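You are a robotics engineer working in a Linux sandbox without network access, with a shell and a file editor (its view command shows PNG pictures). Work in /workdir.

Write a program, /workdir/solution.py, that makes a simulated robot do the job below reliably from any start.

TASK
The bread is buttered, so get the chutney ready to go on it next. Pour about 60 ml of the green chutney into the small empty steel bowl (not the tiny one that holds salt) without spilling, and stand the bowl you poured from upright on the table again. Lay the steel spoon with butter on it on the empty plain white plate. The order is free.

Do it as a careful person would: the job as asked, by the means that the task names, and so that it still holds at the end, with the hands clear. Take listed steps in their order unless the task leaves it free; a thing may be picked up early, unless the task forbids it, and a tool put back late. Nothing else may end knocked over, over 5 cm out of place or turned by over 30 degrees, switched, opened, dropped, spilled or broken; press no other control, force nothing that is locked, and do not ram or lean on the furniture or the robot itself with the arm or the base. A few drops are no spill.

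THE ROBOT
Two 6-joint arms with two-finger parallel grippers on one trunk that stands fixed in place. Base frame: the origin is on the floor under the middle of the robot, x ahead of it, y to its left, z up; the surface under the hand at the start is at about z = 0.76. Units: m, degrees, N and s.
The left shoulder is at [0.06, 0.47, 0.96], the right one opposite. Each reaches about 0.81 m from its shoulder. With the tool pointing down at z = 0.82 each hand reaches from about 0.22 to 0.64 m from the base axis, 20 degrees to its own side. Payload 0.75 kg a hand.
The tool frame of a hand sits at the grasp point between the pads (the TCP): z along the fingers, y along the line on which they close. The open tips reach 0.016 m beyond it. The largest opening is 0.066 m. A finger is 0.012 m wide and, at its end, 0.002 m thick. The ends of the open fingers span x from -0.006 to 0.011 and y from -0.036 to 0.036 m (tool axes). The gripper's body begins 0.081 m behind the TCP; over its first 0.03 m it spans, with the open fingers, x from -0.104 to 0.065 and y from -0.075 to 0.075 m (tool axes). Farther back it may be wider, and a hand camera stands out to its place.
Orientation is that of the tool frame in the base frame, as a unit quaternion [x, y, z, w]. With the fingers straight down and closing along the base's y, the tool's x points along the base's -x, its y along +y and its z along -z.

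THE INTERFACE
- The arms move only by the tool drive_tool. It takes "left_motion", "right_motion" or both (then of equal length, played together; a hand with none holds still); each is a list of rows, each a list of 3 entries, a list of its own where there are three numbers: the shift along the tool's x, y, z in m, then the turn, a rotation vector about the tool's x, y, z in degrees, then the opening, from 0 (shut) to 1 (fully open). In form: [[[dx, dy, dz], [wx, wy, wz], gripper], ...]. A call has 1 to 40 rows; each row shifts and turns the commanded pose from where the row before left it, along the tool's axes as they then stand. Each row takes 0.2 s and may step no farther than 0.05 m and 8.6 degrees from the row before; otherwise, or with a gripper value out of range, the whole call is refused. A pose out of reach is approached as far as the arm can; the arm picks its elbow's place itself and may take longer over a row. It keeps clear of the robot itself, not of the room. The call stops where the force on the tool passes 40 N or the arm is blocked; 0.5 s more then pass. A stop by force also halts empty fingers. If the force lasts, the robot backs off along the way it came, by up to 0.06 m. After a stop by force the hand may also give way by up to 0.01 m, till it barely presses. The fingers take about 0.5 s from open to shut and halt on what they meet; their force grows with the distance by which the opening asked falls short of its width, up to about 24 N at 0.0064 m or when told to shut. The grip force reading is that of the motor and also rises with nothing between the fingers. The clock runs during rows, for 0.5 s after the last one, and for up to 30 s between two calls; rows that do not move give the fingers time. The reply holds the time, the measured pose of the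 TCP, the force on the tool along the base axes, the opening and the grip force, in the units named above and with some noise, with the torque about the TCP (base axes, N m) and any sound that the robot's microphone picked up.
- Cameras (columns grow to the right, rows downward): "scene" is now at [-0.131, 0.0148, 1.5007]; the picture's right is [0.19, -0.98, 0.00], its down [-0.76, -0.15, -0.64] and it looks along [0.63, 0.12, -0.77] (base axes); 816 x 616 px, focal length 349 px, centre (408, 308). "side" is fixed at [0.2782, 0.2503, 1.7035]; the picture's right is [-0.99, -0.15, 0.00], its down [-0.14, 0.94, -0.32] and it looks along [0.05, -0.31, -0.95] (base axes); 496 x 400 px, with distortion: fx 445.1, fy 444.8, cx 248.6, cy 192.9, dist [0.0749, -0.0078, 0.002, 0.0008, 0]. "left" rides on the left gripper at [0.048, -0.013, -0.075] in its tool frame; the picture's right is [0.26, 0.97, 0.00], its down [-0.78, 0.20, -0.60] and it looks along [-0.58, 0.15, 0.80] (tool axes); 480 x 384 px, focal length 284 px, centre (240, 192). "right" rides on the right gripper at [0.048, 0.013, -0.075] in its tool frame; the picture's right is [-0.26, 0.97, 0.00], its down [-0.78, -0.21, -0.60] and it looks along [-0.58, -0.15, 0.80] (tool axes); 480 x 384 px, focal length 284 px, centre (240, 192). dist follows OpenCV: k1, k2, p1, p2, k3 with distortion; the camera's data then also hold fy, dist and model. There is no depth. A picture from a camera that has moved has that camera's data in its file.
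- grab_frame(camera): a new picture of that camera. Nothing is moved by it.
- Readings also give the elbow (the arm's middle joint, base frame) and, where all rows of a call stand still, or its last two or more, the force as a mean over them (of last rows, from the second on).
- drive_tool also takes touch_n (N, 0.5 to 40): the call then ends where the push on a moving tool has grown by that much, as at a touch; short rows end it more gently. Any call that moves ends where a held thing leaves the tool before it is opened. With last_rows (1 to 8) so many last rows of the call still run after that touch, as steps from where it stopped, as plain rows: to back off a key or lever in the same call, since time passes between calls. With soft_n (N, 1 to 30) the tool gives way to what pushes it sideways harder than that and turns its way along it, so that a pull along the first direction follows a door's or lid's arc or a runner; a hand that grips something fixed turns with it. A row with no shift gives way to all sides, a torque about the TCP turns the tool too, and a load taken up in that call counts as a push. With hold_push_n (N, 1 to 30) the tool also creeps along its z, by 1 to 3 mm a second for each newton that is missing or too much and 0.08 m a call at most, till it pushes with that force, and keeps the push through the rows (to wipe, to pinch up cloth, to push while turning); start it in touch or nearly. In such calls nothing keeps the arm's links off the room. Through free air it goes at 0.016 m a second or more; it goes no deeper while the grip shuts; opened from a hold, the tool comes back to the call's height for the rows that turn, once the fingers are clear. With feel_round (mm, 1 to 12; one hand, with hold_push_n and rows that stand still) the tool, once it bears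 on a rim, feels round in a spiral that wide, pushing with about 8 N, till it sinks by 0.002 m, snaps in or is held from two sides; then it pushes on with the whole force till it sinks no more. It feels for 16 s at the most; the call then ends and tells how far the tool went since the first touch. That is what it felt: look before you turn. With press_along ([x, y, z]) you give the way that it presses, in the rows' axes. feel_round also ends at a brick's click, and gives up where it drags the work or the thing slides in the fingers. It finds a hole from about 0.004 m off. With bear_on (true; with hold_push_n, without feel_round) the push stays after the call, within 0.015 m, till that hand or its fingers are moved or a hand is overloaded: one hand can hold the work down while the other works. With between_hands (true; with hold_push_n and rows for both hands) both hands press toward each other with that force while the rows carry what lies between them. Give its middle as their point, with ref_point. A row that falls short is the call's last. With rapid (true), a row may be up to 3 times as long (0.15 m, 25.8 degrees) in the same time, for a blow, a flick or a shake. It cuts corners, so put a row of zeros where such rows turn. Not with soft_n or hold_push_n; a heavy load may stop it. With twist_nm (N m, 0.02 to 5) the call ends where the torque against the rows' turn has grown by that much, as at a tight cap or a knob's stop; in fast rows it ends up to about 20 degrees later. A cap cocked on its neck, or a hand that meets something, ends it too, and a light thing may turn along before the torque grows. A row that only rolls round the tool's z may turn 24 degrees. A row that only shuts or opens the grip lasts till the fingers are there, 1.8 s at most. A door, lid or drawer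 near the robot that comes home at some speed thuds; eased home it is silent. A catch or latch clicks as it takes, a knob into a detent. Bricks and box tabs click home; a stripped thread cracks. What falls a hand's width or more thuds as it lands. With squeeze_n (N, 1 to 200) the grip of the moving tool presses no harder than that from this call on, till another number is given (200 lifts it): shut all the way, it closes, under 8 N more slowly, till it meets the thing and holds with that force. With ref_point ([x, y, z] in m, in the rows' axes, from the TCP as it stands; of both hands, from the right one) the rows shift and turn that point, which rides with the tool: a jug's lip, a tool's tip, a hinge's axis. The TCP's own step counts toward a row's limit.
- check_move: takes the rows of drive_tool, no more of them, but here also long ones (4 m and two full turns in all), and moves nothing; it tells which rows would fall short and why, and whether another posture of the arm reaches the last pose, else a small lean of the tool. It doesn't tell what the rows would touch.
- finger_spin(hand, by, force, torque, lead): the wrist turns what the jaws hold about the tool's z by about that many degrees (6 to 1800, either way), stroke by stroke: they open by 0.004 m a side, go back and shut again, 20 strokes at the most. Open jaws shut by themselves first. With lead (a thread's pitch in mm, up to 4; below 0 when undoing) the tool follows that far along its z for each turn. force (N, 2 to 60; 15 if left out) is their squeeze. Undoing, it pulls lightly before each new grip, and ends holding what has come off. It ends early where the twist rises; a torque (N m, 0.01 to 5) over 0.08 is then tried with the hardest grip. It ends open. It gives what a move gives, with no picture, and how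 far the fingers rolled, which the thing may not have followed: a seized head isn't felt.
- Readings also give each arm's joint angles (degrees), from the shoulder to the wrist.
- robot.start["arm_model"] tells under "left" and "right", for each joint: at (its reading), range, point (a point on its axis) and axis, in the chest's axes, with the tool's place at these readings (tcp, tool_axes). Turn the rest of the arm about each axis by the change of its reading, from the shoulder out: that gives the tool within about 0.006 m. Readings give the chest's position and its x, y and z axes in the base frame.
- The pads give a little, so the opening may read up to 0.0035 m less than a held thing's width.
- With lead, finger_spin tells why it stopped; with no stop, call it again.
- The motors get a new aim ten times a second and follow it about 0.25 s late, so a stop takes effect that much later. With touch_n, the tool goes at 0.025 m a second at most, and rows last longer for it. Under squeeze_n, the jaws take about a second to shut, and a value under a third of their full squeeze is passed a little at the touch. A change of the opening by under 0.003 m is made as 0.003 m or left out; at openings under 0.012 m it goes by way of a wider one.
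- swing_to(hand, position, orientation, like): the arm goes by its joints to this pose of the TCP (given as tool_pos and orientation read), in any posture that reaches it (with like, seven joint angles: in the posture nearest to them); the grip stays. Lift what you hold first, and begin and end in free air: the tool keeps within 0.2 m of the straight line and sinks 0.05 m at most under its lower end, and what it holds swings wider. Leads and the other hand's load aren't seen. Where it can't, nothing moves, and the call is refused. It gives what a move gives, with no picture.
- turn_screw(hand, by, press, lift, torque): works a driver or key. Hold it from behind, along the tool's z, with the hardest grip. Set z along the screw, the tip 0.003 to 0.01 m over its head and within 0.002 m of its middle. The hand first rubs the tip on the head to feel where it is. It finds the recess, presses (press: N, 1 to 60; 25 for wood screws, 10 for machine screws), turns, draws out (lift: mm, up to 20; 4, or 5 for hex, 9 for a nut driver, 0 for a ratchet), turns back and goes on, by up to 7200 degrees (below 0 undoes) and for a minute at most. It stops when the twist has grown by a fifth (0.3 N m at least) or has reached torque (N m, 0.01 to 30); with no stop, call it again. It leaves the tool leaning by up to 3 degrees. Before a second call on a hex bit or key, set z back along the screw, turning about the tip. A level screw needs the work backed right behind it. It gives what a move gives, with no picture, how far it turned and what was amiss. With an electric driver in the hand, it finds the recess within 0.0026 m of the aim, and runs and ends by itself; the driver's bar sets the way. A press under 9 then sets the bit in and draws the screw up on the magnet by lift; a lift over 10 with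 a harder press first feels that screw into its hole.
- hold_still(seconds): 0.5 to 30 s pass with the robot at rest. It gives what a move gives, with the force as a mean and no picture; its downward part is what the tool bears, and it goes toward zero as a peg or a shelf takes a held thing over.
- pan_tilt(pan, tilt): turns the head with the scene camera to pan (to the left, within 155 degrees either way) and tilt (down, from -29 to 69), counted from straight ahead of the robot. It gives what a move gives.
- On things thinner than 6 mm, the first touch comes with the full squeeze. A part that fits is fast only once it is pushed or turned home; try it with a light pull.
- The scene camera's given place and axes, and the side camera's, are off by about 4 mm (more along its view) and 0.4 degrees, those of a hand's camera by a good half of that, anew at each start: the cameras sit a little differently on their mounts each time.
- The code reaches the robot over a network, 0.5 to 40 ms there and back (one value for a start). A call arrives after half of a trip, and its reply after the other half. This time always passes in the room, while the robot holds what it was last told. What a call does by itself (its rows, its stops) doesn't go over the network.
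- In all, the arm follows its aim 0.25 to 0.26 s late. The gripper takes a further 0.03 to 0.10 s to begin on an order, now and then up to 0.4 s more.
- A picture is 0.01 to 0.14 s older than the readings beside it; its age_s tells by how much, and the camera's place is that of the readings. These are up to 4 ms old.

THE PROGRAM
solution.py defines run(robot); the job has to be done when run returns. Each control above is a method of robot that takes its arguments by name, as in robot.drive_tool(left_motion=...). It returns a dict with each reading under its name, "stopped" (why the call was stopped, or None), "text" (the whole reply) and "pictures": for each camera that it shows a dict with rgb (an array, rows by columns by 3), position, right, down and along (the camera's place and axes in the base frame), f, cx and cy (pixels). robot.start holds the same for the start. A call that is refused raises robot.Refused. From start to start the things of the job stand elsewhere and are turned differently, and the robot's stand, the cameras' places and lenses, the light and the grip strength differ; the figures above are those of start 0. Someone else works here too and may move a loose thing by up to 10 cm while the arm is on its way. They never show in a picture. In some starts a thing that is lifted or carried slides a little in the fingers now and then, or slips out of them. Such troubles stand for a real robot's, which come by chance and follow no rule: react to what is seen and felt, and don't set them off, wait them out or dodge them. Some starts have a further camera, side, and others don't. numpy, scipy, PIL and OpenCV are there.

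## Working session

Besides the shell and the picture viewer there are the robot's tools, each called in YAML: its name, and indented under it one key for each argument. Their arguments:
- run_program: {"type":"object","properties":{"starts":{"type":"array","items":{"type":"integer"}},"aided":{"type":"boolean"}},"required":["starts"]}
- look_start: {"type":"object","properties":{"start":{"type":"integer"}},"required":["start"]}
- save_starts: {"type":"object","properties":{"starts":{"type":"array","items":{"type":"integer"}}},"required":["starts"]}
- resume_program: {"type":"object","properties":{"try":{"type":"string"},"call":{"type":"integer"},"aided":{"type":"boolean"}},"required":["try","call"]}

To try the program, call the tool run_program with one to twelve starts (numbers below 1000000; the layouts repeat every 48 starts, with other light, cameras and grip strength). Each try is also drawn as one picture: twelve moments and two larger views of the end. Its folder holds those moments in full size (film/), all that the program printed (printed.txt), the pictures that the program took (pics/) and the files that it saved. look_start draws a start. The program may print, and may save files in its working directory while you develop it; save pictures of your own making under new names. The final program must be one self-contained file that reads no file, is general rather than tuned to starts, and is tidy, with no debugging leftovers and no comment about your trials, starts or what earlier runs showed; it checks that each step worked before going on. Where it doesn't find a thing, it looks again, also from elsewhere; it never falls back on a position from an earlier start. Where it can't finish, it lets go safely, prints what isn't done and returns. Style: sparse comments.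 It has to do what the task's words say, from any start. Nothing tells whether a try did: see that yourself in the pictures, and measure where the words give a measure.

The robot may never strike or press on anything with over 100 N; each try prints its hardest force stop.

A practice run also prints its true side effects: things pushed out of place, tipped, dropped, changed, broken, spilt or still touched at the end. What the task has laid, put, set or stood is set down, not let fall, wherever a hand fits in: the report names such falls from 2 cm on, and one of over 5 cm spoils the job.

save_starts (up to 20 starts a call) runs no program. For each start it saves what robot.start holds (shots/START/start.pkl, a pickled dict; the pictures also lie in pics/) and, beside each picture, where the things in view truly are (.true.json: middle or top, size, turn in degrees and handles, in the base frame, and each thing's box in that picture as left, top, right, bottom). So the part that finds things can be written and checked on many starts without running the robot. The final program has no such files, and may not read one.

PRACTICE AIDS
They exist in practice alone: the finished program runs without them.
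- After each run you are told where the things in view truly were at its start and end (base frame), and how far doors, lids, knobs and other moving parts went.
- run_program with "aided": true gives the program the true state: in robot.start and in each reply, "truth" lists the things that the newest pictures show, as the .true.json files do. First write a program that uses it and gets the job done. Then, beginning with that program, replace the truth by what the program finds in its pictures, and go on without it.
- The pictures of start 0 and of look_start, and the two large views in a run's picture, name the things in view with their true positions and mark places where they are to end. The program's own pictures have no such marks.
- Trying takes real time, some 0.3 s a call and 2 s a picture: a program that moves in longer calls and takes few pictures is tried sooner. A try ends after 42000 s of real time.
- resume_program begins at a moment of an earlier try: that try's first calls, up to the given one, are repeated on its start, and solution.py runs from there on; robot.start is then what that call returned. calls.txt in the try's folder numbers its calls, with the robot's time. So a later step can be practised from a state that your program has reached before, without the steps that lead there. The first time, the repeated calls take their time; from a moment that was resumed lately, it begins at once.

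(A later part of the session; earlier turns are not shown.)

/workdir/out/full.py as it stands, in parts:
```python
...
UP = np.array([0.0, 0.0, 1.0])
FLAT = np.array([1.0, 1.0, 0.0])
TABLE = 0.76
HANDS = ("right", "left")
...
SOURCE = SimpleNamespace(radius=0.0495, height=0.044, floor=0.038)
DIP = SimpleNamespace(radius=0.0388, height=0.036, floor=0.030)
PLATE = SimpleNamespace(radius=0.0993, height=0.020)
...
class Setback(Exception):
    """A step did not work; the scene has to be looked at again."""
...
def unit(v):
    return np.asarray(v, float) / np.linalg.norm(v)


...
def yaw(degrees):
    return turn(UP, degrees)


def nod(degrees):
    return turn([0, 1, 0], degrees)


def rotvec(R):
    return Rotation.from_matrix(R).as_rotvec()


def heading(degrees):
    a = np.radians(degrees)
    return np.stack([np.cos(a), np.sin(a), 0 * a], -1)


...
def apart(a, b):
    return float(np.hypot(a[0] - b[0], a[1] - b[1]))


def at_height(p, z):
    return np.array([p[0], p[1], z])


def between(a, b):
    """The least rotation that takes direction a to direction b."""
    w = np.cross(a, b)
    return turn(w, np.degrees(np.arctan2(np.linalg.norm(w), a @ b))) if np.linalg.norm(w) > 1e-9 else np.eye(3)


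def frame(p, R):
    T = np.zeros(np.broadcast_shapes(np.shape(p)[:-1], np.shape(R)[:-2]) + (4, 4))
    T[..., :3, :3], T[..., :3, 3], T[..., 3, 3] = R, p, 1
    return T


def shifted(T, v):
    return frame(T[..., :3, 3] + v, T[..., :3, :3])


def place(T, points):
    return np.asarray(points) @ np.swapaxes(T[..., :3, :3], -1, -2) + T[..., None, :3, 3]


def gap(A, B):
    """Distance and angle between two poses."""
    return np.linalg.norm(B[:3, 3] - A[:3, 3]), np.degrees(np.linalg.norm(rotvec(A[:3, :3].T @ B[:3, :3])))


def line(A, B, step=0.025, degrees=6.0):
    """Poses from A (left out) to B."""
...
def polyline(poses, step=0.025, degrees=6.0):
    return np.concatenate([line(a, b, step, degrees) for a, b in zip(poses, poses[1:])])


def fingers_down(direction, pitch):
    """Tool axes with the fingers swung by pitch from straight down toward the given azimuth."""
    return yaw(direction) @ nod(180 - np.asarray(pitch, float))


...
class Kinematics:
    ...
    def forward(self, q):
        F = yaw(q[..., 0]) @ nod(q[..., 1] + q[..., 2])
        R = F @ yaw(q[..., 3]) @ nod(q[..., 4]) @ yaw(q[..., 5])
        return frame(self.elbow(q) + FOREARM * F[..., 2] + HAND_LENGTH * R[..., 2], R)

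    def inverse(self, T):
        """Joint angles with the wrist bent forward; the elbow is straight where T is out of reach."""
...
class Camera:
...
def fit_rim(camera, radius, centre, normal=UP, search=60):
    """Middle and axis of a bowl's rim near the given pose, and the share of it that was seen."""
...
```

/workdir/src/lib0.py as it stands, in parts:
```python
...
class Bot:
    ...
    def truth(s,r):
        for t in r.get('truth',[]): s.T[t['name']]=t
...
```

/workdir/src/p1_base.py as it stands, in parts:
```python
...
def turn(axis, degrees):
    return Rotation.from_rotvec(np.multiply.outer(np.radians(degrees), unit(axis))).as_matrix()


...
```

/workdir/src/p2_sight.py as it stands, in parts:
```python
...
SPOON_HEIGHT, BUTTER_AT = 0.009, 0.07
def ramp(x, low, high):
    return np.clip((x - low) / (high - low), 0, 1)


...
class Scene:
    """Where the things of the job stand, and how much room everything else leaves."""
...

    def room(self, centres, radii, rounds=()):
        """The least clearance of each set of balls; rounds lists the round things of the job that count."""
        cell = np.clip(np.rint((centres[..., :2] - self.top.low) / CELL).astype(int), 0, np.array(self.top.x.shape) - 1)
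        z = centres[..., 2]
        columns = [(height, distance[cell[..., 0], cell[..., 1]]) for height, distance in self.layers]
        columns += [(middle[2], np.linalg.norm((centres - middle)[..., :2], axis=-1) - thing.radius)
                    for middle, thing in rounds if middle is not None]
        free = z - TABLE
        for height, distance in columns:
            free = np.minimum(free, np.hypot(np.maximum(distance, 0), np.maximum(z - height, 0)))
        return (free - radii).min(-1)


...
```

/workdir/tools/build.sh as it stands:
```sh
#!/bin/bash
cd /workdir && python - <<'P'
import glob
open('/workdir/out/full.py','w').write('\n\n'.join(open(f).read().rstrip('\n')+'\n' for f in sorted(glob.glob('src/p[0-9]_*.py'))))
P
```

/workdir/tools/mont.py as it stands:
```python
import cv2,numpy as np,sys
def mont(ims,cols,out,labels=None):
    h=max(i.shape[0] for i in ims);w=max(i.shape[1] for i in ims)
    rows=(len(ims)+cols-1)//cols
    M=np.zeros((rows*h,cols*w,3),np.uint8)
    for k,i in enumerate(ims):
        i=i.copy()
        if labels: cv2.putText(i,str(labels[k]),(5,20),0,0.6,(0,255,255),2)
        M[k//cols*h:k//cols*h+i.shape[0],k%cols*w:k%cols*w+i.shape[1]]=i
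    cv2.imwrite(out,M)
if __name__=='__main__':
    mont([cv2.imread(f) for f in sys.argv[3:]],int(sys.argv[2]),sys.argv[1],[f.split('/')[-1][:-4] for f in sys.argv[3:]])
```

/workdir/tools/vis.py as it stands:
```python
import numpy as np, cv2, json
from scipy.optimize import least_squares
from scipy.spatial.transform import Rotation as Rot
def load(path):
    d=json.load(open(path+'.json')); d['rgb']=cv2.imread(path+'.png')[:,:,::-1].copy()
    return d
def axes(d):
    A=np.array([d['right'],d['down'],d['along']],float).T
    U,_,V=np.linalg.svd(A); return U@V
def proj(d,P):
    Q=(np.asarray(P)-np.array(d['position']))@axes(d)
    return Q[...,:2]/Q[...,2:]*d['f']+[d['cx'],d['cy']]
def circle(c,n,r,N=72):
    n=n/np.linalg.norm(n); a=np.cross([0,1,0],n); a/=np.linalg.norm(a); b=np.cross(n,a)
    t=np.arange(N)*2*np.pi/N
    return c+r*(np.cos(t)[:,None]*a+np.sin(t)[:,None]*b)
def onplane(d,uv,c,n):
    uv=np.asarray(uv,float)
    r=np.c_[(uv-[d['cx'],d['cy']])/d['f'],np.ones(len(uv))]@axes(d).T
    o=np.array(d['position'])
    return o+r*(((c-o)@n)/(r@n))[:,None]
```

View /workdir/out/a.png

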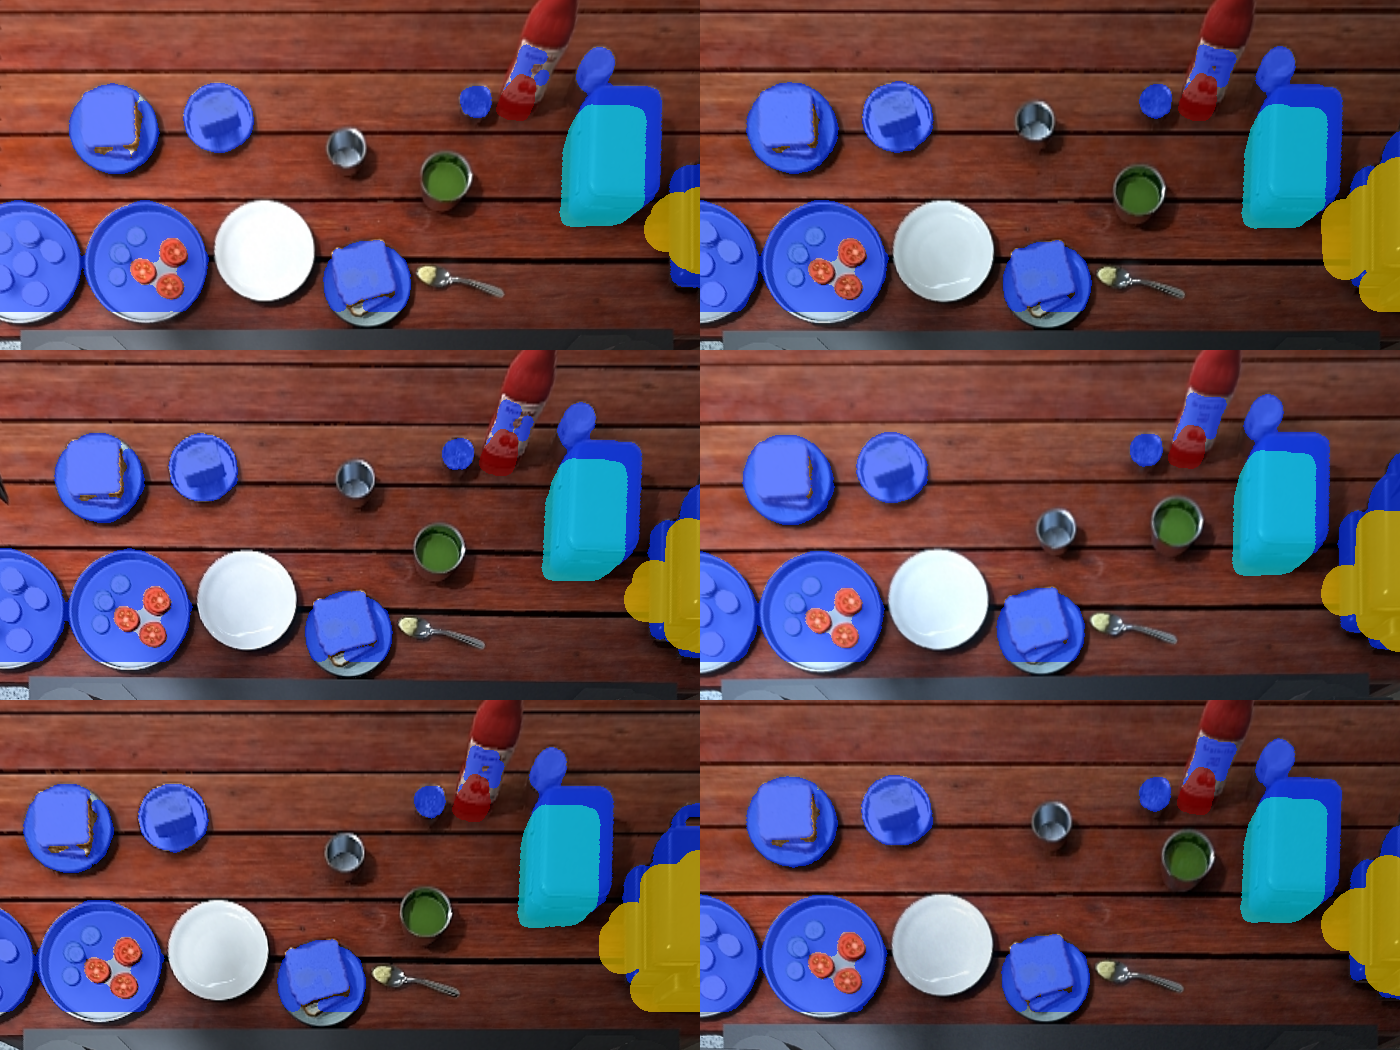

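```bash
cd /workdir && python tools/t_survey.py x | grep -v score; cat > tools/t_rim.py <<'E'
import sys,json,time,glob; sys.path[:0]=['/workdir/tools','/workdir/out']
from full import *
from vis import load
np.set_printoptions(precision=1,suppress=True,linewidth=200)
for s in range(12):
    T={t['name']:t for t in json.load(open(f'runs/010_start{s}/truth.json'))}
    out=[]
    for cam,k,n,th in (('right',1,'steel bowl of green chutney',SOURCE),('left',0,'small steel dip bowl',DIP)):
        f=[x for x in sorted(glob.glob(f'runs/010_start{s}/pics/*{cam}.png')) if '000_' not in x][k]
        c=Camera(load(f[:-4])); p=at_height(T[n]['centre'],TABLE+th.height)
        m,nn,q=fit_rim(c,th.radius,p)
        K=between(nn,UP); tcp=c.position+c.axes@[0,-.015,.088]
        out+= [cam,(m-p)*1e3,np.degrees(rotvec(K))[:2],(tcp+K@(m-tcp)-p)*1e3,round(q,2)]
    print(s,*out)
E
python tools/t_rim.py
```

```text
12 1.81 [-7.  4.] [-7.  4.] [-8.  3.] [-2.  8.] 76.0
13 1.84 [-2.  4.] [-3.  3.] [0. 3.] [2. 4.] 76.0
14 1.82 [-13.  -8.] [ -7. -11.] [-1. -3.] [-6. -2.] 76.0
15 1.83 [-2.  4.] [-1.  3.] [0. 3.] [2. 4.] 76.0
16 1.86 [1. 0.] [0. 0.] [6. 1.] [ 4. -2.] 76.0
17 1.84 [4. 5.] [5. 4.] [10.  9.] [6. 6.] 76.0
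18 1.92 [-1.  2.] [0. 1.] [4. 3.] [2. 2.] 76.0
19 1.9 [-2.  0.] [-1.  0.] [1. 2.] [2. 0.] 76.0
20 1.91 [-5.  2.] [-1. -4.] [2. 1.] [0. 2.] 76.0
21 1.85 [-5.  7.] [-4.  4.] [0. 5.] [0. 8.] 76.0
22 1.9 [-7.  4.] [-8. -2.] [-8. -3.] [-2.  2.] 76.0
23 1.9 [10. -7.] [ 9. -6.] (None, True) [10. -8.] 76.0
24 1.94 [-6. -4.] [-7. -3.] [-10.  -5.] [-4. -2.] 76.0
25 2.07 [-1.  0.] [-2. -2.] [2. 1.] [2. 0.] 76.0
26 2.08 [1. 4.] [1. 3.] [6. 5.] [4. 4.] 76.0
27 2.16 [-4. -1.] [-4.  0.] [0. 5.] [-2.  2.] 76.0
28 2.15 [-9. -2.] [-6. -3.] [0. 1.] [-4.  0.] 76.0
29 2.1 [-8. -5.] [-5. -8.] [ 0. -5.] [-2. -2.] 76.0
30 2.01 [  5. -16.] [  6. -15.] [  6. -11.] [  6. -12.] 76.0
31 2.1 [ 6. -7.] [ 6. -9.] [10. -7.] [10. -2.] 76.0
32 1.9 [0. 1.] [0. 3.] [2. 6.] [2. 2.] 76.0
33 1.94 [-11.   8.] [-12.   6.] [-10.   1.] [-4.  8.] 76.0
34 1.97 [-12.   6.] [-13.   3.] [-11.   3.] [-4. 10.] 76.0
35 2.0 [-1. -6.] [-1. -7.] [ 0. -7.] [ 2. -4.] 76.0
0 right [-4.5 -7.4 -6.9] [ 2.5 -1.6] [-2.2 -3.9 -3.5] 0.88 left [ 0.2 -0.9  2. ] [ 1.8 -0.7] [1.4 2.3 0.2] 0.96
1 right [-3.4 -5.5  1.2] [-2.3 -3.3] [ 1.  -8.5  2.5] 0.89 left [-0.3 -3.7  4.9] [ 3.4 -0.5] [0.5 2.2 0.8] 0.97
2 right [-1.6 -2.9 -3.8] [4.4 0.9] [-2.9  3.3 -0.7] 0.88 left [-1.1 -4.5  5.9] [1.5 1.8] [-4.3 -1.8  1.1] 0.97
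3 right [-4.6  0.7  3. ] [0.8 1.6] [-6.7  1.7  2. ] 0.82 left [ 2.1  4.8 -6.1] [-0.9  0.8] [ 0.6  3.1 -5.7] 0.97
4 right [0.7 1.5 1.9] [-1.4  0.2] [ 0.5 -0.3  0.5] 0.72 left [-0.9  1.  -7.2] [-1.7  2.1] [-5.  -2.3 -7.3] 0.97
5 right [ 0.4 -0.6  4.2] [-0.2  2. ] [-2.2 -0.9  1.8] 0.7 left [ -5.  -11.3   8.3] [ 5.8 -1.3] [-2.8 -0.9  0.6] 0.97
6 right [ 3.2 -4.2 -1.6] [-0.1 -1.2] [ 4.9 -4.3 -0.4] 0.87 left [-3.9 -2.8 -3.2] [ 1.7 -1.3] [-1.4  0.3 -4.7] 0.94
7 right [1.8 2.9 2.3] [1.2 1.9] [-0.6  4.4  0.9] 0.85 left [-3.6 -2.9 -2. ] [ 1.9 -1.9] [-0.1  0.6 -3.3] 0.84
8 right [-1.  -4.9  1.4] [-3.8 -2.8] [ 2.7 -9.9  2.2] 0.87 left [-2.9 -4.1  1.8] [0.3 2.1] [-6.7 -3.6 -1.2] 0.96
9 right [-1.1 -2.9 -0.5] [1.5 0.6] [-1.9 -0.9 -0.3] 0.87 left [-1.6  4.1 -2.9] [ 0.5 -1.2] [ 0.6  5.1 -2.4] 0.95
10 right [3.4 3.4 6.9] [-1.4  2.2] [0.7 1.7 3.4] 0.82 left [-2.8  1.1 -4.1] [ 1.4 -1.6] [ 0.3  3.7 -4.4] 1.0
11 right [-4.4 -4.7  2. ] [-1.5 -1.4] [-2.5 -6.6  2.6] 0.88 left [ 2.2  4.4 -5. ] [ 1.  -1.8] [ 5.6  6.4 -3.8] 0.93
```

```bash
cd /workdir
ls runs; for r in 006 009; do ls runs/${r}_*/pics/*.png | xargs -n1 basename | tr '\n' ' '; echo; done; cat tools/unwrap.py; cat src/e4.py src/e7.py
```

```text
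003_start0
004_start0
005_start0
006_start0
007_start0
008_start6
009_start0
010_start0
010_start1
010_start10
010_start11
010_start2
010_start3
010_start4
010_start5
010_start6
010_start7
010_start8
010_start9
000_left.png 000_right.png 000_scene.png 000_side.png 005_right.png 017_left.png 019_left.png 022_left.png 024_left.png 026_left.png 029_left.png 031_left.png 033_left.png 034_right.png 035_scene.png 037_left.png 039_left.png 042_left.png 044_left.png 046_left.png 049_left.png 051_left.png 053_left.png 054_right.png 055_scene.png 057_left.png 059_left.png 062_left.png 064_left.png 066_left.png 074_left.png 
117_left.png 129_right.png 134_right.png 140_right.png 145_right.png 152_left.png 158_left.png 165_left.png 
import sys,glob; sys.path.insert(0,'/workdir/src'); sys.path.insert(0,'/workdir/tools')
from lib0 import *
from vis import load
from mont import mont
F=[0,.05,.2,.39,.45,.64,.83,1]; RR=[.95,.915,.907,.895,.885,.84,.763,.66]
def unwrap(cam,c,n,R,H,half=75,dmax=0.85):
    a=unit((c-cam.o)-n*((c-cam.o)@n)); b=np.cross(n,a); t=np.radians(np.linspace(-half,half,300)); E=np.cos(t)[:,None]*a+np.sin(t)[:,None]*b
    d=np.arange(0,H*dmax,0.0002); r=np.interp(d/H,F,RR)*R
    uv=cam.px(c-d[:,None,None]*n+r[:,None,None]*E).astype(np.float32)
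    im=cv2.remap(cam.rgb,uv[...,0],uv[...,1],cv2.INTER_CUBIC)[:,:,::-1].copy()
    for k in range(0,len(d),25): im[k,:8]=255
    return im
if __name__=='__main__':
    ims=[];L=[]
    fs=[f[:-4] for f in sorted(glob.glob('/workdir/runs/007_start0/pics/*left.png')) if '/000' not in f]
    c0=None
    for f in fs[1:]:
        cam=Cam(load(f))
        if c0 is None: c0=fit_rim(cam,np.array([.553,.001,.796]),.0388)
        c,n,q,_=fit_rim(cam,c0[0],.0388,c0[1],search=4)
        ims.append(np.clip(unwrap(cam,c,n,.0388,.036)*1.6,0,255).astype(np.uint8)); L.append(f[-8:-5])
    mont(ims,6,'/workdir/out/a.png',L)
PROF=np.array([(.0497,0),(.0465,.005),(.0455,.012),(.0445,.02),(.043,.028),(.040,.037),(.035,.044),(.02,.044)])
def lip_height(th,back,gap=0.007):
    t=np.radians(np.arange(0,360,4)); pr=np.c_[np.interp(np.arange(0,7.01,.25),range(8),PROF[:,0]),np.interp(np.arange(0,7.01,.25),range(8),PROF[:,1])]
    P=np.stack([pr[:,:1]*np.cos(t)-.0495,pr[:,:1]*np.sin(t),-pr[:,1:]+0*t],-1).reshape(-1,3)@turn([0,1,0],th).T
    r=np.hypot(P[:,0]-back,P[:,1]); d=np.abs(r-.037)-.002
    m=d<gap
    return (-P[m,2]+np.sqrt(gap**2-np.maximum(d[m],0)**2)).max()
def run(robot):
    b=Bot(robot); h='right'
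    b.line('left',[0.3,0.25,1.0],toolR(-45,20))
    B=np.array(b.T[SRC]['centre'])+[0,0,.022]; D=np.array(b.T[DIP]['centre'])+[0,0,.018]
    pitch,lean,depth=15,14,.016
    az=azim(B-SH[h]); Z=turn(UP,az)
    g,G=rimgrasp(pitch,lean,depth)
    R=Z@G; b.g[h]=1
    axis=R@unit([-0.70,-0.1,0.72]); campos=R@[0.048,0.013,-0.075]
    p=B-0.17*axis-campos; p[2]=max(p[2],0.85)
    b.line(h,p+0.05*UP,R); b.line(h,p,R); b.say(h)
    c,n,q,_=fit_rim(b.look(h),B,.0495); print('rim',c-B,np.degrees(n),q)
    A=align(UP,n)@Z; R=A@G; p=c+A@g
    b.g[h]=0.5
    b.line(h,p+0.035*n,R); b.line(h,p+0.004*n,R,step=0.006); b.settle(h,p,R); b.say(h)
    b.grip(h,0,squeeze_n=200)
    p0,R0=b.cmd[h]
    b.line(h,p0+0.07*UP,R0,step=0.006); b.say(h)
    uL=unit((D-SH['left'])*[1,1,0]); RL=toolR(azim(uL),15)
    b.line('left',D-0.16*uL+0.17*UP-RL@[0.048,-0.013,-0.075],RL); b.say('left')
    b.look('left'); print(b.T[SRC])
    tiltfix=align(UP,n); off=c-B+[0,0,0.008]
    azD=azim(D-SH[h]); back=0.008
    def pose(th,extra=0):
        Zd=turn(UP,azD); d=Zd[:,1]
        T=tiltfix@turn(np.cross(UP,d),th)@Zd
        lip=D-back*d+(lip_height(th,back)+extra)*UP+off
        return lip+T@(g-[0,.0495,0]),T@G
    b.line(h,*pose(0,0.01),step=0.01,deg=3); b.say(h)
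    b.look('left'); print(b.T[SRC]); 
    want=D-(back+.0495)*head(azD+90)+(lip_height(0,back)+0.01-.022)*UP
    print('err',np.array(b.T[SRC]['centre'])-want); off-=np.array(b.T[SRC]['centre'])-want
    th=0
    for t1 in [12,18,22,26,30,34,38,42,46]:
        b.follow(h,[pose(t) for t in np.linspace(th,t1,int(t1-th)+1)[1:]]); th=t1
        b.look('left'); b.robot.hold_still(seconds=2); b.look('left'); b.say(h,th); print(b.T[SRC],b.T[DIP])
        if t1 in(22,38): b.look('right'); b.look('scene')
    b.follow(h,[pose(t) for t in np.linspace(th,0,16)[1:]]); b.look('left')
    b.line(h,p0+0.07*UP,R0,step=0.01,deg=3)
    b.line(h,p0,R0,step=0.006)
    b.grip(h,0.5)
    b.line(h,b.cmd[h][0]+0.08*UP,b.cmd[h][1],step=0.01)
    b.line('left',D-0.10*uL+0.11*UP-RL@[0.048,-0.013,-0.075],RL); b.look('left')
def campose(h,target,az,el,dist,off=12):
    R=toolR(az,54-el+off)
    cam=target-dist*(np.cos(np.radians(el))*head(az)-np.sin(np.radians(el))*UP)
    return cam-R@[0.048,0.013 if h=='right' else -0.013,-0.075],R
def run(robot):
    b=Bot(robot); h='right'; b.g[h]=0
    D=np.array([0.553,0.001,0.796]); B=np.array([.489,-.192,.804])
    p,R=b.pose(h); d=head(azim(D-SH[h])+90); ax=np.cross(UP,d)
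    lip=D-0.008*d+0.035*UP; u=head(azim(D-SH[h]))
    b.follow(h,[(lip+turn(ax,-t)@(p-lip)+0.0008*t*UP-0.0012*max(0,t-30)*u,turn(ax,-t)@R) for t in np.linspace(0,70,36)[1:]]); print(b.r['text'][:200])
    g,G=rimgrasp(15,14,.016); Z=turn(UP,azim(B-SH[h])); A=align(UP,unit([1.42,3.49,57.17]))@Z
    p=B+[0.0026,-0.0096,-0.0042]+A@g
    b.line(h,p+0.07*UP,A@G,step=0.01,deg=3); b.line(h,p,A@G,step=0.006); b.grip(h,0.5); b.line(h,p+0.08*UP,A@G); b.g[h]=1
    def shot(h,*a):
        p,R=campose(h,*a); b.line(h,p+0.03*UP,R); b.line(h,p,R); b.say(h); b.robot.hold_still(seconds=0.5); b.look(h); b.line(h,p+0.03*UP,R)
    a=azim(B-SH[h])
    for az,el,d,off in[(a,60,.17,12),(a,40,.17,12)]: shot(h,B,az,el,d,off)
    a=azim(D-SH[h])
    for az,el,d,off in[(a,52,.15,12),(a,32,.15,12)]: shot(h,D,az,el,d,off)
    b.line(h,[0.3,-0.3,1.0],toolR(35,10))
    h='left'; a=azim(D-SH[h])
    for az,el,d,off in[(a,52,.15,12),(a,32,.15,12)]: shot(h,D,az,el,d,off)
    b.robot.hold_still(seconds=30); shot(h,D,a,32,.15,12)
```

```bash
cd /workdir && python - <<'E'
import sys; sys.path.insert(0,'tools')
from mont import mont
import cv2,glob
fs=[f for f in sorted(glob.glob('runs/007_start0/pics/*left.png')) if '/000' not in f]
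print(len(fs))
fs=fs[::max(1,len(fs)//6)][:6]+sorted(glob.glob('runs/009_start0/pics/*left.png'))[1:3]
mont([cv2.imread(f) for f in fs],4,'out/b.png',[f[-12:-4] for f in fs])
E
python tools/unwrap.py
```

```text
25
```

View /workdir/out/b.png

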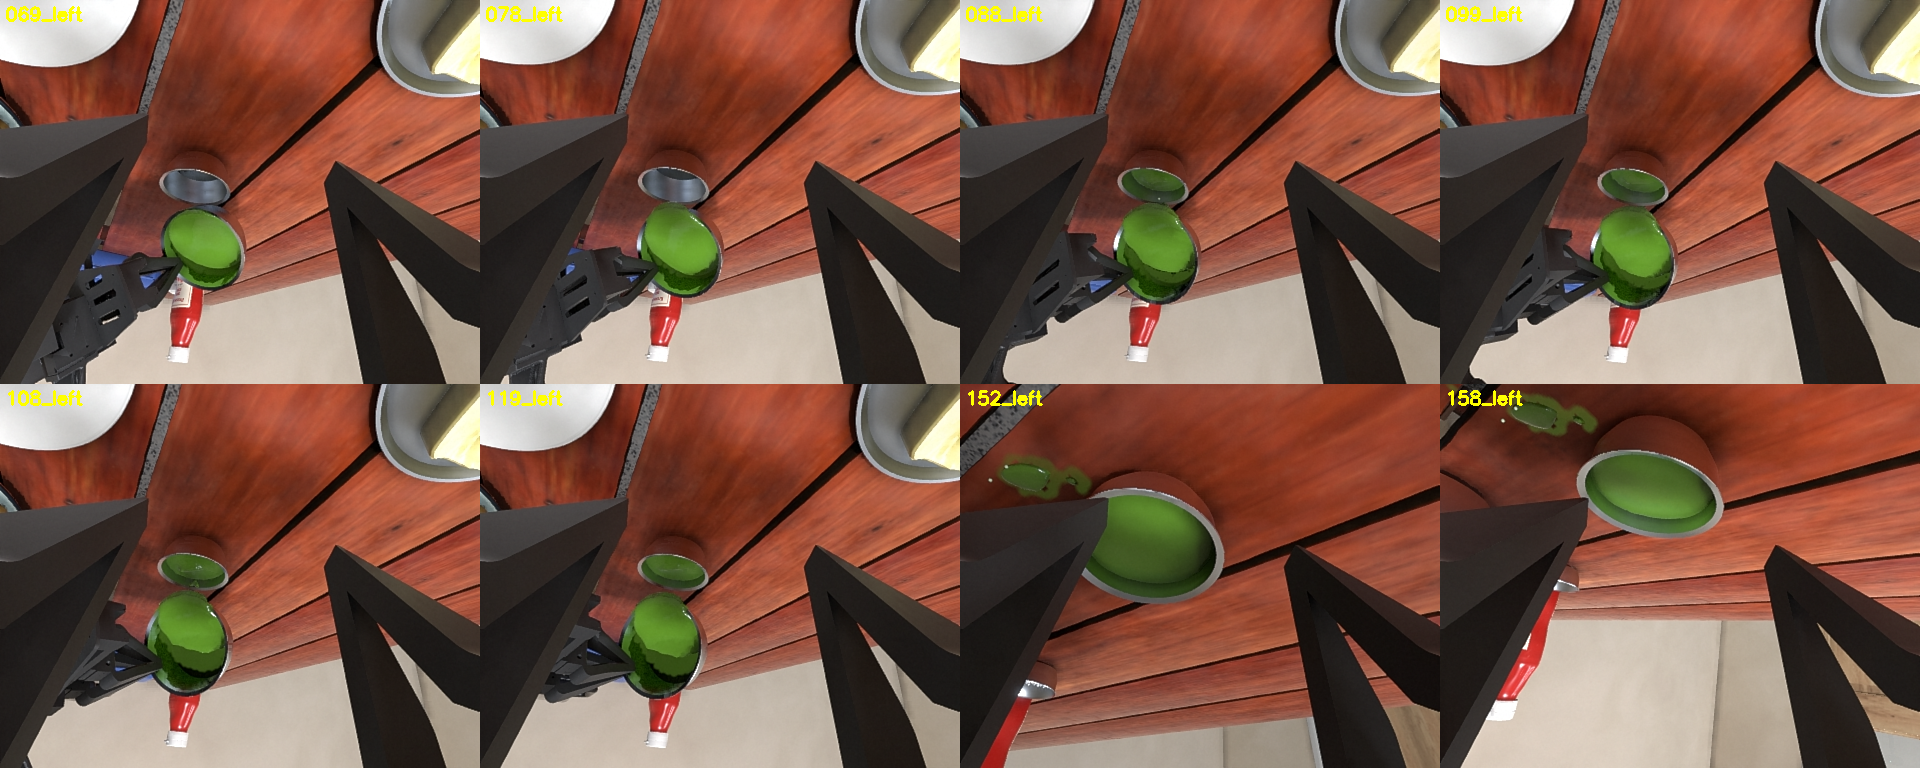

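View /workdir/out/a.png

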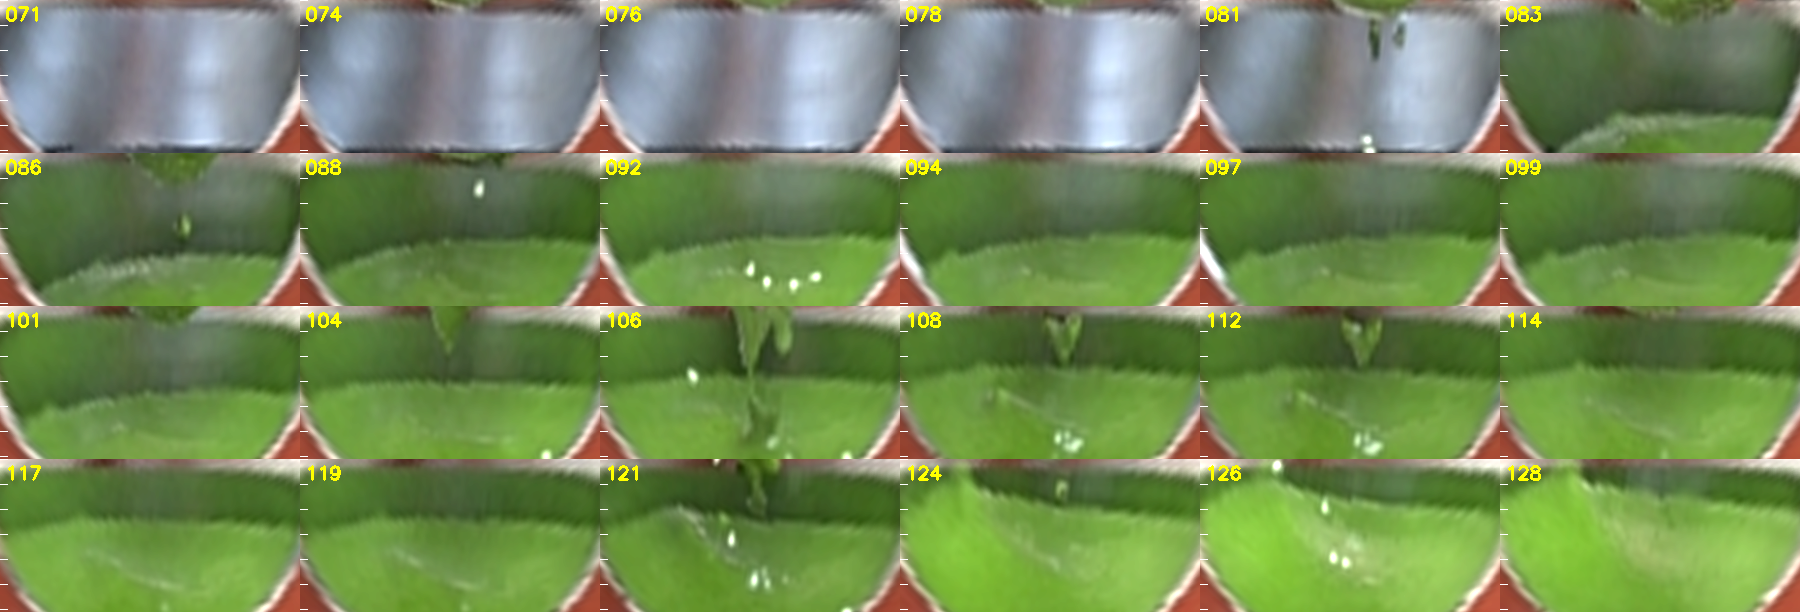

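```bash
cd /workdir && cat > src/p3_arm.py <<'E'
# ---------------------------------------------------------------- driving

PARKED = np.array([0.0, -25, 112, 0, 90, 0])


def spacing(balls, others):
    """The least gap between each of some sets of balls and all of the others."""
    (a, ra), (b, rb) = balls, others
    b, rb = b.reshape(-1, 3), np.broadcast_to(rb, b.shape[:-1]).ravel()
    squares = (a ** 2).sum(-1)[..., None] + (b ** 2).sum(-1) - 2 * a @ b.T
    return (np.sqrt(np.maximum(squares, 0)) - ra[:, None] - rb).min((-2, -1))


class Arm(Kinematics):
    """Poses are true ones: skew is the turn from the tool as it is read to the tool as its camera shows it to be."""

    def __init__(self, robot, hand):
        super().__init__(hand, robot.start)
        self.robot, self.hand, self.reading = robot, hand, robot.start
        self.skew, self.opening = np.eye(3), 1.0
        self.aim = self.pose()

    def pose(self):
        R = Rotation.from_quat(self.reading[self.hand + "_orientation"]).as_matrix()
        return frame(self.reading[self.hand + "_tool_pos"], self.skew @ R)

    def width(self):
        return self.reading[self.hand + "_grip_width"]

    def add_skew(self, R):
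        self.skew, self.aim = R @ self.skew, frame(self.aim[:3, 3], R @ self.aim[:3, :3])

    def as_read(self, T):
        return frame(T[..., :3, 3], self.skew.T @ T[..., :3, :3])

    def look(self):
        self.reading = self.robot.grab_frame(camera=self.hand)
        camera, tip = Camera(self.reading["pictures"][self.hand]), self.pose()[:3, 3]
        camera.position, camera.axes = tip + self.skew @ (camera.position - tip), self.skew @ camera.axes
        return camera

    def level_by(self, centre, normal):
        """Takes the skew from the axis of a standing bowl; gives the bowl's corrected place."""
        R, tip = between(normal, UP), self.pose()[:3, 3]
        self.add_skew(R)
        return tip + R @ (centre - tip)

    def follow(self, poses, **options):
        for first in range(0, len(poses), 40):
            rows = []
            for T in poses[first:first + 40]:
                step = np.linalg.inv(self.as_read(self.aim)) @ self.as_read(T)
                rows.append([step[:3, 3].tolist(), np.degrees(rotvec(step[:3, :3])).tolist(), self.opening])
                self.aim = T
            try:
                self.reading = self.robot.drive_tool(**{self.hand + "_motion": rows}, **options)
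            except self.robot.Refused as refusal:
                self.aim = self.pose()
                raise Setback(f"a move of the {self.hand} arm was refused: {refusal}")
            far, angle = gap(self.aim, self.pose())
            if self.reading["stopped"] or far > 0.04 or angle > 12:
                self.aim = self.pose()
                raise Setback(f"the {self.hand} arm was stopped: {self.reading['stopped'] or 'it fell short'}")

    def trace(self, poses, step=0.012, degrees=3.0):
        """Follows a path, keeping the lead by which the aim now makes up for the soft joints."""
        lead = np.clip(self.aim[:3, 3] - self.pose()[:3, 3], -0.015, 0.015)
        twist = self.aim[:3, :3] @ self.pose()[:3, :3].T
        poses = np.asarray(poses)
        self.follow(polyline([self.aim, *frame(poses[:, :3, 3] + lead, twist @ poses[:, :3, :3])], step, degrees))

    def settle(self, T, tolerance=0.003, step=0.012):
        for _ in range(4):
            self.trace([T], step)
            if gap(self.pose(), T)[0] < tolerance:
                break

    def grip(self, opening):
        self.opening = opening
        self.follow([self.aim], squeeze_n=200)

    def sweep(self, start, end, raised):
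        a, b = self.inverse(start), self.inverse(end)
        s = np.linspace(0, 1, 25)[:, None]
        return self.forward(a + s * (b - a) + raised * np.sqrt(np.sin(np.pi * s).clip(0)) * [0, -1, 0, 0, 0.5, 0])

    def travel(self, T, scene, other):
        """Goes through free air, arching as high as the things on the table and the other arm ask."""
        paths = [self.sweep(self.as_read(self.aim), self.as_read(T), raised) for raised in (0, 8, 16, 24, 32)]

        def room(path):
            balls = self.balls(path[2:-2], fingers=True)
            free = spacing(balls, other.balls(other.pose(), fingers=True))
            return min(free.min(), scene.room(*balls, scene.rounds()).min() if scene else 1, 0.05)

        path = max(paths, key=room)
        print('travel', self.hand, [round(room(p), 3) for p in paths])  #D
        path = frame(path[:, :3, 3], self.skew @ path[:, :3, :3])
        keep = [0]
        for i in range(1, len(path)):
            far, angle = gap(path[keep[-1]], path[i])
            if far > 0.02 or angle > 5 or i == len(path) - 1:
                keep.append(i)
        self.follow(polyline([self.aim, *path[keep[1:]]], 0.04, 8))

    def park(self, scene, other):
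        self.add_skew(self.skew.T)
        self.opening = 1.0
        if gap(self.pose(), self.forward(PARKED))[0] > 0.03:
            self.travel(self.forward(PARKED), scene, other)
E
cat > src/p4_plan.py <<'E'
# ---------------------------------------------------------------- planning

SPOON_LIFT = 0.055
PLATE_WELL = 0.009


def merit(arm, scene, poses, rounds):
    """Zero where a pose leaves plenty of joint range and room, minus infinity where it leaves too little."""
    ease = arm.ease(poses)
    room = scene.room(*arm.balls(poses), rounds)
    score = -(1 - ramp(ease, 0, 14)) ** 2 * 3 - (1 - ramp(room, 0.005, 0.035)) ** 2 * 3
    return np.where((ease > 0) & (room > 0.005), score, -np.inf)


def spoon_grasps():
    """Tool poses in the spoon's frame with the fingertips just clear of the table, and what speaks against each."""
    grasps, costs = [], []
    for along, facing, pitch in itertools.product((-0.005, -0.022, -0.038), (0, 180), range(-40, 51, 10)):
        reach = 0.016 * np.cos(np.radians(pitch)) + 0.006 * abs(np.sin(np.radians(pitch)))
        grasps.append(frame([along, 0, reach + 0.001 - SPOON_HEIGHT], fingers_down(facing, pitch)))
        costs.append((pitch / 50) ** 2 + abs(along + 0.012) * 20)
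    return np.array(grasps), np.array(costs)


def spoon_rests(arm, plate):
    """Poses of the spoon with its bowl in the well of the plate and its handle on the rim."""
    rests, costs = [], []
    for direction, nearer in itertools.product(range(0, 360, 10), (0, 0.012, 0.024)):
        middle = plate - 0.012 * heading(direction) + nearer * unit((arm.shoulder - plate) * FLAT)
        rests.append(frame(at_height(middle, TABLE + PLATE_WELL + SPOON_HEIGHT + 0.004), yaw(direction) @ nod(4)))
        costs.append(nearer * 50)
    return np.array(rests), np.array(costs)


def plan_spoon_move(arm, scene, rests, costs):
    """The best grasp for taking the spoon to one of the given rests, with its score."""
    grasps, grasp_costs = spoon_grasps()
    rounds = scene.rounds()
    picks, puts = scene.spoon @ grasps, rests[:, None] @ grasps
    scores = -grasp_costs - costs[:, None]
    for poses in (picks, puts):
        scores = scores + np.minimum(merit(arm, scene, poses, rounds), merit(arm, scene, shifted(poses, SPOON_LIFT * UP), rounds))
    for best in np.argsort(-scores, axis=None)[:30]:
        r, g = np.unravel_index(best, scores.shape)
        carry = line(shifted(picks[g], SPOON_LIFT * UP), shifted(puts[r, g], SPOON_LIFT * UP))
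        if np.isfinite(scores[r, g]) and np.isfinite(merit(arm, scene, carry, rounds)).all():
            return SimpleNamespace(score=scores[r, g], arm=arm, grasp=grasps[g], rest=rests[r])
    return None


def best_of(plans):
    return max((plan for plan in plans if plan), key=lambda plan: plan.score, default=None)


def plan_spoon(arms, scene):
    return best_of(plan_spoon_move(arm, scene, *spoon_rests(arm, scene.plate)) for arm in arms)
E
python - <<'E'
s=open('/workdir/src/p2_sight.py').read()
s=s.replace('''    def room(self, centres, radii, rounds=()):''','''    def rounds(self, *left_out):
        """Middle of the top and radius of the things of the job, as far as they were found."""
        things = {"source": (self.source, SOURCE.radius), "dip": (self.dip, DIP.radius), "plate": (self.plate, PLATE.radius),
                  "spoon": (None if self.spoon is None else place(self.spoon, [[0.058, 0, 0.012]])[0], 0.032)}
        return [thing for name, thing in things.items() if name not in left_out and thing[0] is not None]

    def room(self, centres, radii, rounds):''')
s=s.replace('''        columns += [(middle[2], np.linalg.norm((centres - middle)[..., :2], axis=-1) - thing.radius)
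                    for middle, thing in rounds if middle is not None]''','''        columns += [(middle[2], np.linalg.norm((centres - middle)[..., :2], axis=-1) - radius) for middle, radius in rounds]''')
open('/workdir/src/p2_sight.py','w').write(s)
E
tools/build.sh; cat > tools/scenes.py <<'E'
import sys,json,time,glob,pickle,os; sys.path[:0]=['/workdir/tools','/workdir/out']
from full import *
from vis import load
np.set_printoptions(precision=3,suppress=True,linewidth=200)
class Fake: pass
def get(s):
    f=f'/workdir/out/scene{s}.pkl'
    rb=Fake(); rb.start=pickle.load(open(f'/workdir/shots/{s}/start.pkl','rb'))
    if not os.path.exists(f):
        S=Scene(Camera(load(f'/workdir/runs/010_start{s}/pics/005_scene' if s<12 else f'/workdir/shots/{s}/pics/000_scene')))
        S.top.camera=None
        pickle.dump(S,open(f,'wb'))
    return [Arm(rb,h) for h in HANDS],pickle.load(open(f,'rb'))
E
cat > tools/t_spoon.py <<'E'
from scenes import *
for s in range(36):
    arms,S=get(s)
    if S.plate is None: continue
    t=time.time(); p=plan_spoon(arms,S)
    if p is None: print(s,S.spoon[:2,3],S.plate,None); continue
    print(s,S.spoon[:2,3],S.plate[:2],p.arm.hand,round(p.score,2),p.grasp[0,3],np.round(p.arm.inverse(S.spoon@p.grasp)),np.round(p.arm.inverse(p.rest@p.grasp)),round(np.degrees(np.arcsin(p.grasp[0,2]))),round(apart(p.rest[:3,3],S.plate),3),round(time.time()-t,1))
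E
cd tools; python t_spoon.py | grep -v score
```

```text
Traceback (most recent call last):
  File "/workdir/tools/t_spoon.py", line 5, in <module>
    t=time.time(); p=plan_spoon(arms,S)
                     ~~~~~~~~~~^^^^^^^^
  File "/workdir/out/full.py", line 551, in plan_spoon
    return best_of(plan_spoon_move(arm, scene, *spoon_rests(arm, scene.plate)) for arm in arms)
  File "/workdir/out/full.py", line 547, in best_of
    return max((plan for plan in plans if plan), key=lambda plan: plan.score, default=None)
  File "/workdir/out/full.py", line 547, in <genexpr>
    return max((plan for plan in plans if plan), key=lambda plan: plan.score, default=None)
                                 ^^^^^
  File "/workdir/out/full.py", line 551, in <genexpr>
    return best_of(plan_spoon_move(arm, scene, *spoon_rests(arm, scene.plate)) for arm in arms)
                   ~~~~~~~~~~~~~~~^^^^^^^^^^^^^^^^^^^^^^^^^^^^^^^^^^^^^^^^^^^^
  File "/workdir/out/full.py", line 537, in plan_spoon_move
    scores = scores + np.minimum(merit(arm, scene, poses, rounds), merit(arm, scene, shifted(poses, SPOON_LIFT * UP), rounds))
                                 ~~~~~^^^^^^^^^^^^^^^^^^^^^^^^^^^
  File "/workdir/out/full.py", line 504, in merit
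    ease = arm.ease(poses)
  File "/workdir/out/full.py", line 172, in ease
    q = self.inverse(T)
  File "/workdir/out/full.py", line 165, in inverse
    M = np.swapaxes(yaw(azimuth(w)) @ nod(upper + bend), -1, -2) @ T[..., :3, :3]
                    ~~~^^^^^^^^^^^^
  File "/workdir/out/full.py", line 42, in yaw
    return turn(UP, degrees)
  File "/workdir/out/full.py", line 38, in turn
    return Rotation.from_rotvec(np.multiply.outer(np.radians(degrees), unit(axis))).as_matrix()
           ~~~~~~~~~~~~~~~~~~~~^^^^^^^^^^^^^^^^^^^^^^^^^^^^^^^^^^^^^^^^^^^^^^^^^^^^
  File "scipy/spatial/transform/_rotation.pyx", line 1280, in scipy.spatial.transform._rotation.Rotation.from_rotvec
ValueError: Expected `rot_vec` to have shape (3,) or (N, 3), got (108, 60, 3)
```

```bash
cd /workdir && python - <<'E'
s=open('/workdir/src/p1_base.py').read()
s=s.replace('''    return Rotation.from_rotvec(np.multiply.outer(np.radians(degrees), unit(axis))).as_matrix()
''','''    K, a = np.cross(np.eye(3), unit(axis)), np.radians(degrees)[..., None, None]
    return np.eye(3) + np.sin(a) * K + (1 - np.cos(a)) * (K @ K)
''')
open('/workdir/src/p1_base.py','w').write(s)
E
tools/build.sh; cd tools; python -c "
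from scenes import *
print(abs(turn([1,2,3],40)-Rotation.from_rotvec(unit([1,2,3])*np.radians(40)).as_matrix()).max(), yaw(np.zeros((2,3))).shape)"; python t_spoon.py | grep -v score
```

```text
1.1102230246251565e-16 (2, 3, 3, 3)
0 [ 0.301 -0.227] [0.358 0.17 ] right -2.1 -0.038 [  28.   15.  146.   94.   22. -139.] [64. 55. 57.  4. 42. -9.] 30 0.024 0.2
1 [ 0.299 -0.187] [0.352 0.21 ] right -4.6 -0.038 [  31.   20.  146.  120.   31. -161.] [66. 57. 55.  5. 31. -7.] 40 0.024 0.2
2 [ 0.299 -0.187] [0.36  0.206] right -4.58 -0.038 [  31.   20.  146.  120.   31. -161.] [65. 57. 56.  6. 31. -9.] 40 0.024 0.2
3 [ 0.307 -0.173] [0.362 0.224] right -4.44 -0.038 [  32.   21.  142.  114.   30. -156.] [65. 59. 53.  5. 33. -8.] 40 0.036 0.2
4 [ 0.303 -0.133] [0.358 0.262] left -3.09 -0.005 [-62.  62.  48. -26.  50.  54.] [ -48.   31.  109.   34.   62. -140.] -30 0.012 0.1
5 [ 0.313 -0.181] [0.372 0.216] right -4.43 -0.038 [  31.   21.  143.  116.   30. -157.] [ 64.  58.  54.   6.  32. -10.] 40 0.036 0.1
6 [ 0.301 -0.231] [0.362 0.166] right -2.0 -0.038 [  27.   15.  146.   94.   22. -139.] [66. 54. 58. -4. 42.  8.] 30 0.024 0.2
7 [ 0.301 -0.231] [0.354 0.162] right -1.66 -0.038 [  27.   15.  146.   94.   22. -139.] [64. 55. 56.  4. 43. -8.] 30 0.012 0.1
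8 [ 0.313 -0.187] [0.354 0.208] right -3.75 -0.038 [  30.   21.  143.  115.   31. -157.] [66. 57. 56.  5. 31. -8.] 40 0.024 0.1
9 [ 0.295 -0.227] [0.36 0.16] right -1.69 -0.038 [  28.   15.  147.   97.   22. -141.] [66. 55. 55. -4. 43.  8.] 30 0.012 0.2
10 [ 0.305 -0.237] [0.366 0.166] right -2.07 -0.038 [  25.   15.  146.   92.   23. -139.] [65. 54. 58. -3. 42.  7.] 30 0.024 0.1
11 [ 0.309 -0.177] [0.308 0.22 ] right -3.51 -0.038 [  32.   21.  143.  118.   30. -158.] [70. 59. 53. -0. 32.  1.] 40 0.012 0.2
12 [ 0.351 -0.173] [0.402 0.218] right -4.99 -0.038 [  28.   24.  135.  105.   29. -147.] [65. 62. 46. -5. 36.  7.] 40 0.036 0.1
13 [ 0.305 -0.227] [0.36  0.168] right -2.05 -0.038 [  27.   15.  145.   93.   22. -138.] [66. 54. 58. -4. 42.  8.] 30 0.024 0.1
14 [ 0.347 -0.183] [0.38  0.214] right -3.98 -0.038 [  27.   23.  137.  105.   30. -149.] [66. 58. 54. -7. 32. 11.] 40 0.036 0.2
15 [ 0.305 -0.177] [0.36  0.218] right -4.58 -0.038 [  33.   21.  144.  119.   30. -159.] [65. 57. 56.  5. 31. -8.] 40 0.036 0.2
16 [ 0.357 -0.233] [0.416 0.166] right -2.61 -0.038 [  16.   23.  139.   96.   34. -150.] [61. 58. 55. -1. 31.  2.] 40 0.012 0.1
17 [ 0.309 -0.175] [0.37  0.224] right -4.9 -0.038 [  33.   21.  143.  118.   30. -157.] [65. 60. 51.  6. 34. -9.] 40 0.036 0.1
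18 [ 0.305 -0.129] [0.364 0.268] left -2.37 -0.005 [-62.  61.  49. -26.  50.  55.] [-18.  26. 120. -49.  48. 130.] -30 0.012 0.2
19 [ 0.305 -0.231] [0.312 0.168] right -1.16 -0.038 [  26.   15.  145.   93.   22. -138.] [68. 53. 61.  1. 40. -3.] 30 0.012 0.1
20 [ 0.303 -0.179] [0.362 0.216] right -4.69 -0.038 [  33.   21.  144.  119.   30. -159.] [65. 57. 57.  6. 31. -9.] 40 0.036 0.1
21 [ 0.303 -0.173] [0.36 0.22] right -4.7 -0.038 [  34.   21.  143.  120.   30. -159.] [65. 58. 55.  5. 31. -8.] 40 0.036 0.1
22 [ 0.351 -0.129] [0.394 0.264] left -6.22 -0.005 [-56.  64.  47. -40.  48.  70.] [ -49.   36.  105.   46.   65. -139.] -40 0.012 0.1
24 [ 0.299 -0.183] [0.35 0.21] right -4.48 -0.038 [  32.   20.  145.  120.   31. -160.] [66. 57. 56.  5. 31. -7.] 40 0.024 0.1
25 [ 0.305 -0.131] [0.362 0.266] left -2.49 -0.005 [-62.  61.  48. -26.  50.  55.] [ -47.   31.  109.   34.   62. -140.] -30 0.012 0.1
26 [ 0.307 -0.177] [0.366 0.22 ] right -4.69 -0.038 [  32.   21.  143.  118.   30. -158.] [65. 58. 54.  6. 32. -9.] 40 0.036 0.1
27 [ 0.301 -0.179] [0.36 0.22] right -4.94 -0.038 [  33.   20.  145.  120.   31. -160.] [65. 57. 55.  5. 31. -8.] 40 0.036 0.1
28 [ 0.349 -0.181] [0.41  0.216] right -5.14 -0.038 [  27.   23.  136.  105.   30. -148.] [64. 62. 45. -4. 36.  6.] 40 0.036 0.1
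29 [ 0.351 -0.133] [0.41 0.26 0.78] None
30 [ 0.359 -0.143] [0.416 0.254 0.78 ] None
31 [ 0.313 -0.133] [0.37  0.258] left -3.31 -0.005 [-62.  63.  44. -25.  52.  54.] [ -48.   30.  110.   39.   58. -135.] -30 0.012 0.1
32 [ 0.305 -0.179] [0.33 0.22] right -4.12 -0.038 [  32.   21.  144.  119.   30. -159.] [68. 58. 55.  2. 31. -3.] 40 0.024 0.1
33 [ 0.349 -0.173] [0.4   0.216] right -4.74 -0.038 [  29.   24.  135.  106.   29. -147.] [65. 61. 48. -5. 35.  8.] 40 0.036 0.1
34 [ 0.299 -0.171] [0.32  0.218] right -4.08 -0.038 [  35.   21.  144.  122.   30. -159.] [69. 56. 58.  1. 30. -2.] 40 0.024 0.1
35 [ 0.305 -0.185] [0.36  0.208] right -4.29 -0.038 [  31.   21.  144.  118.   31. -159.] [65. 58. 55.  6. 32. -9.] 40 0.024 0.1
```

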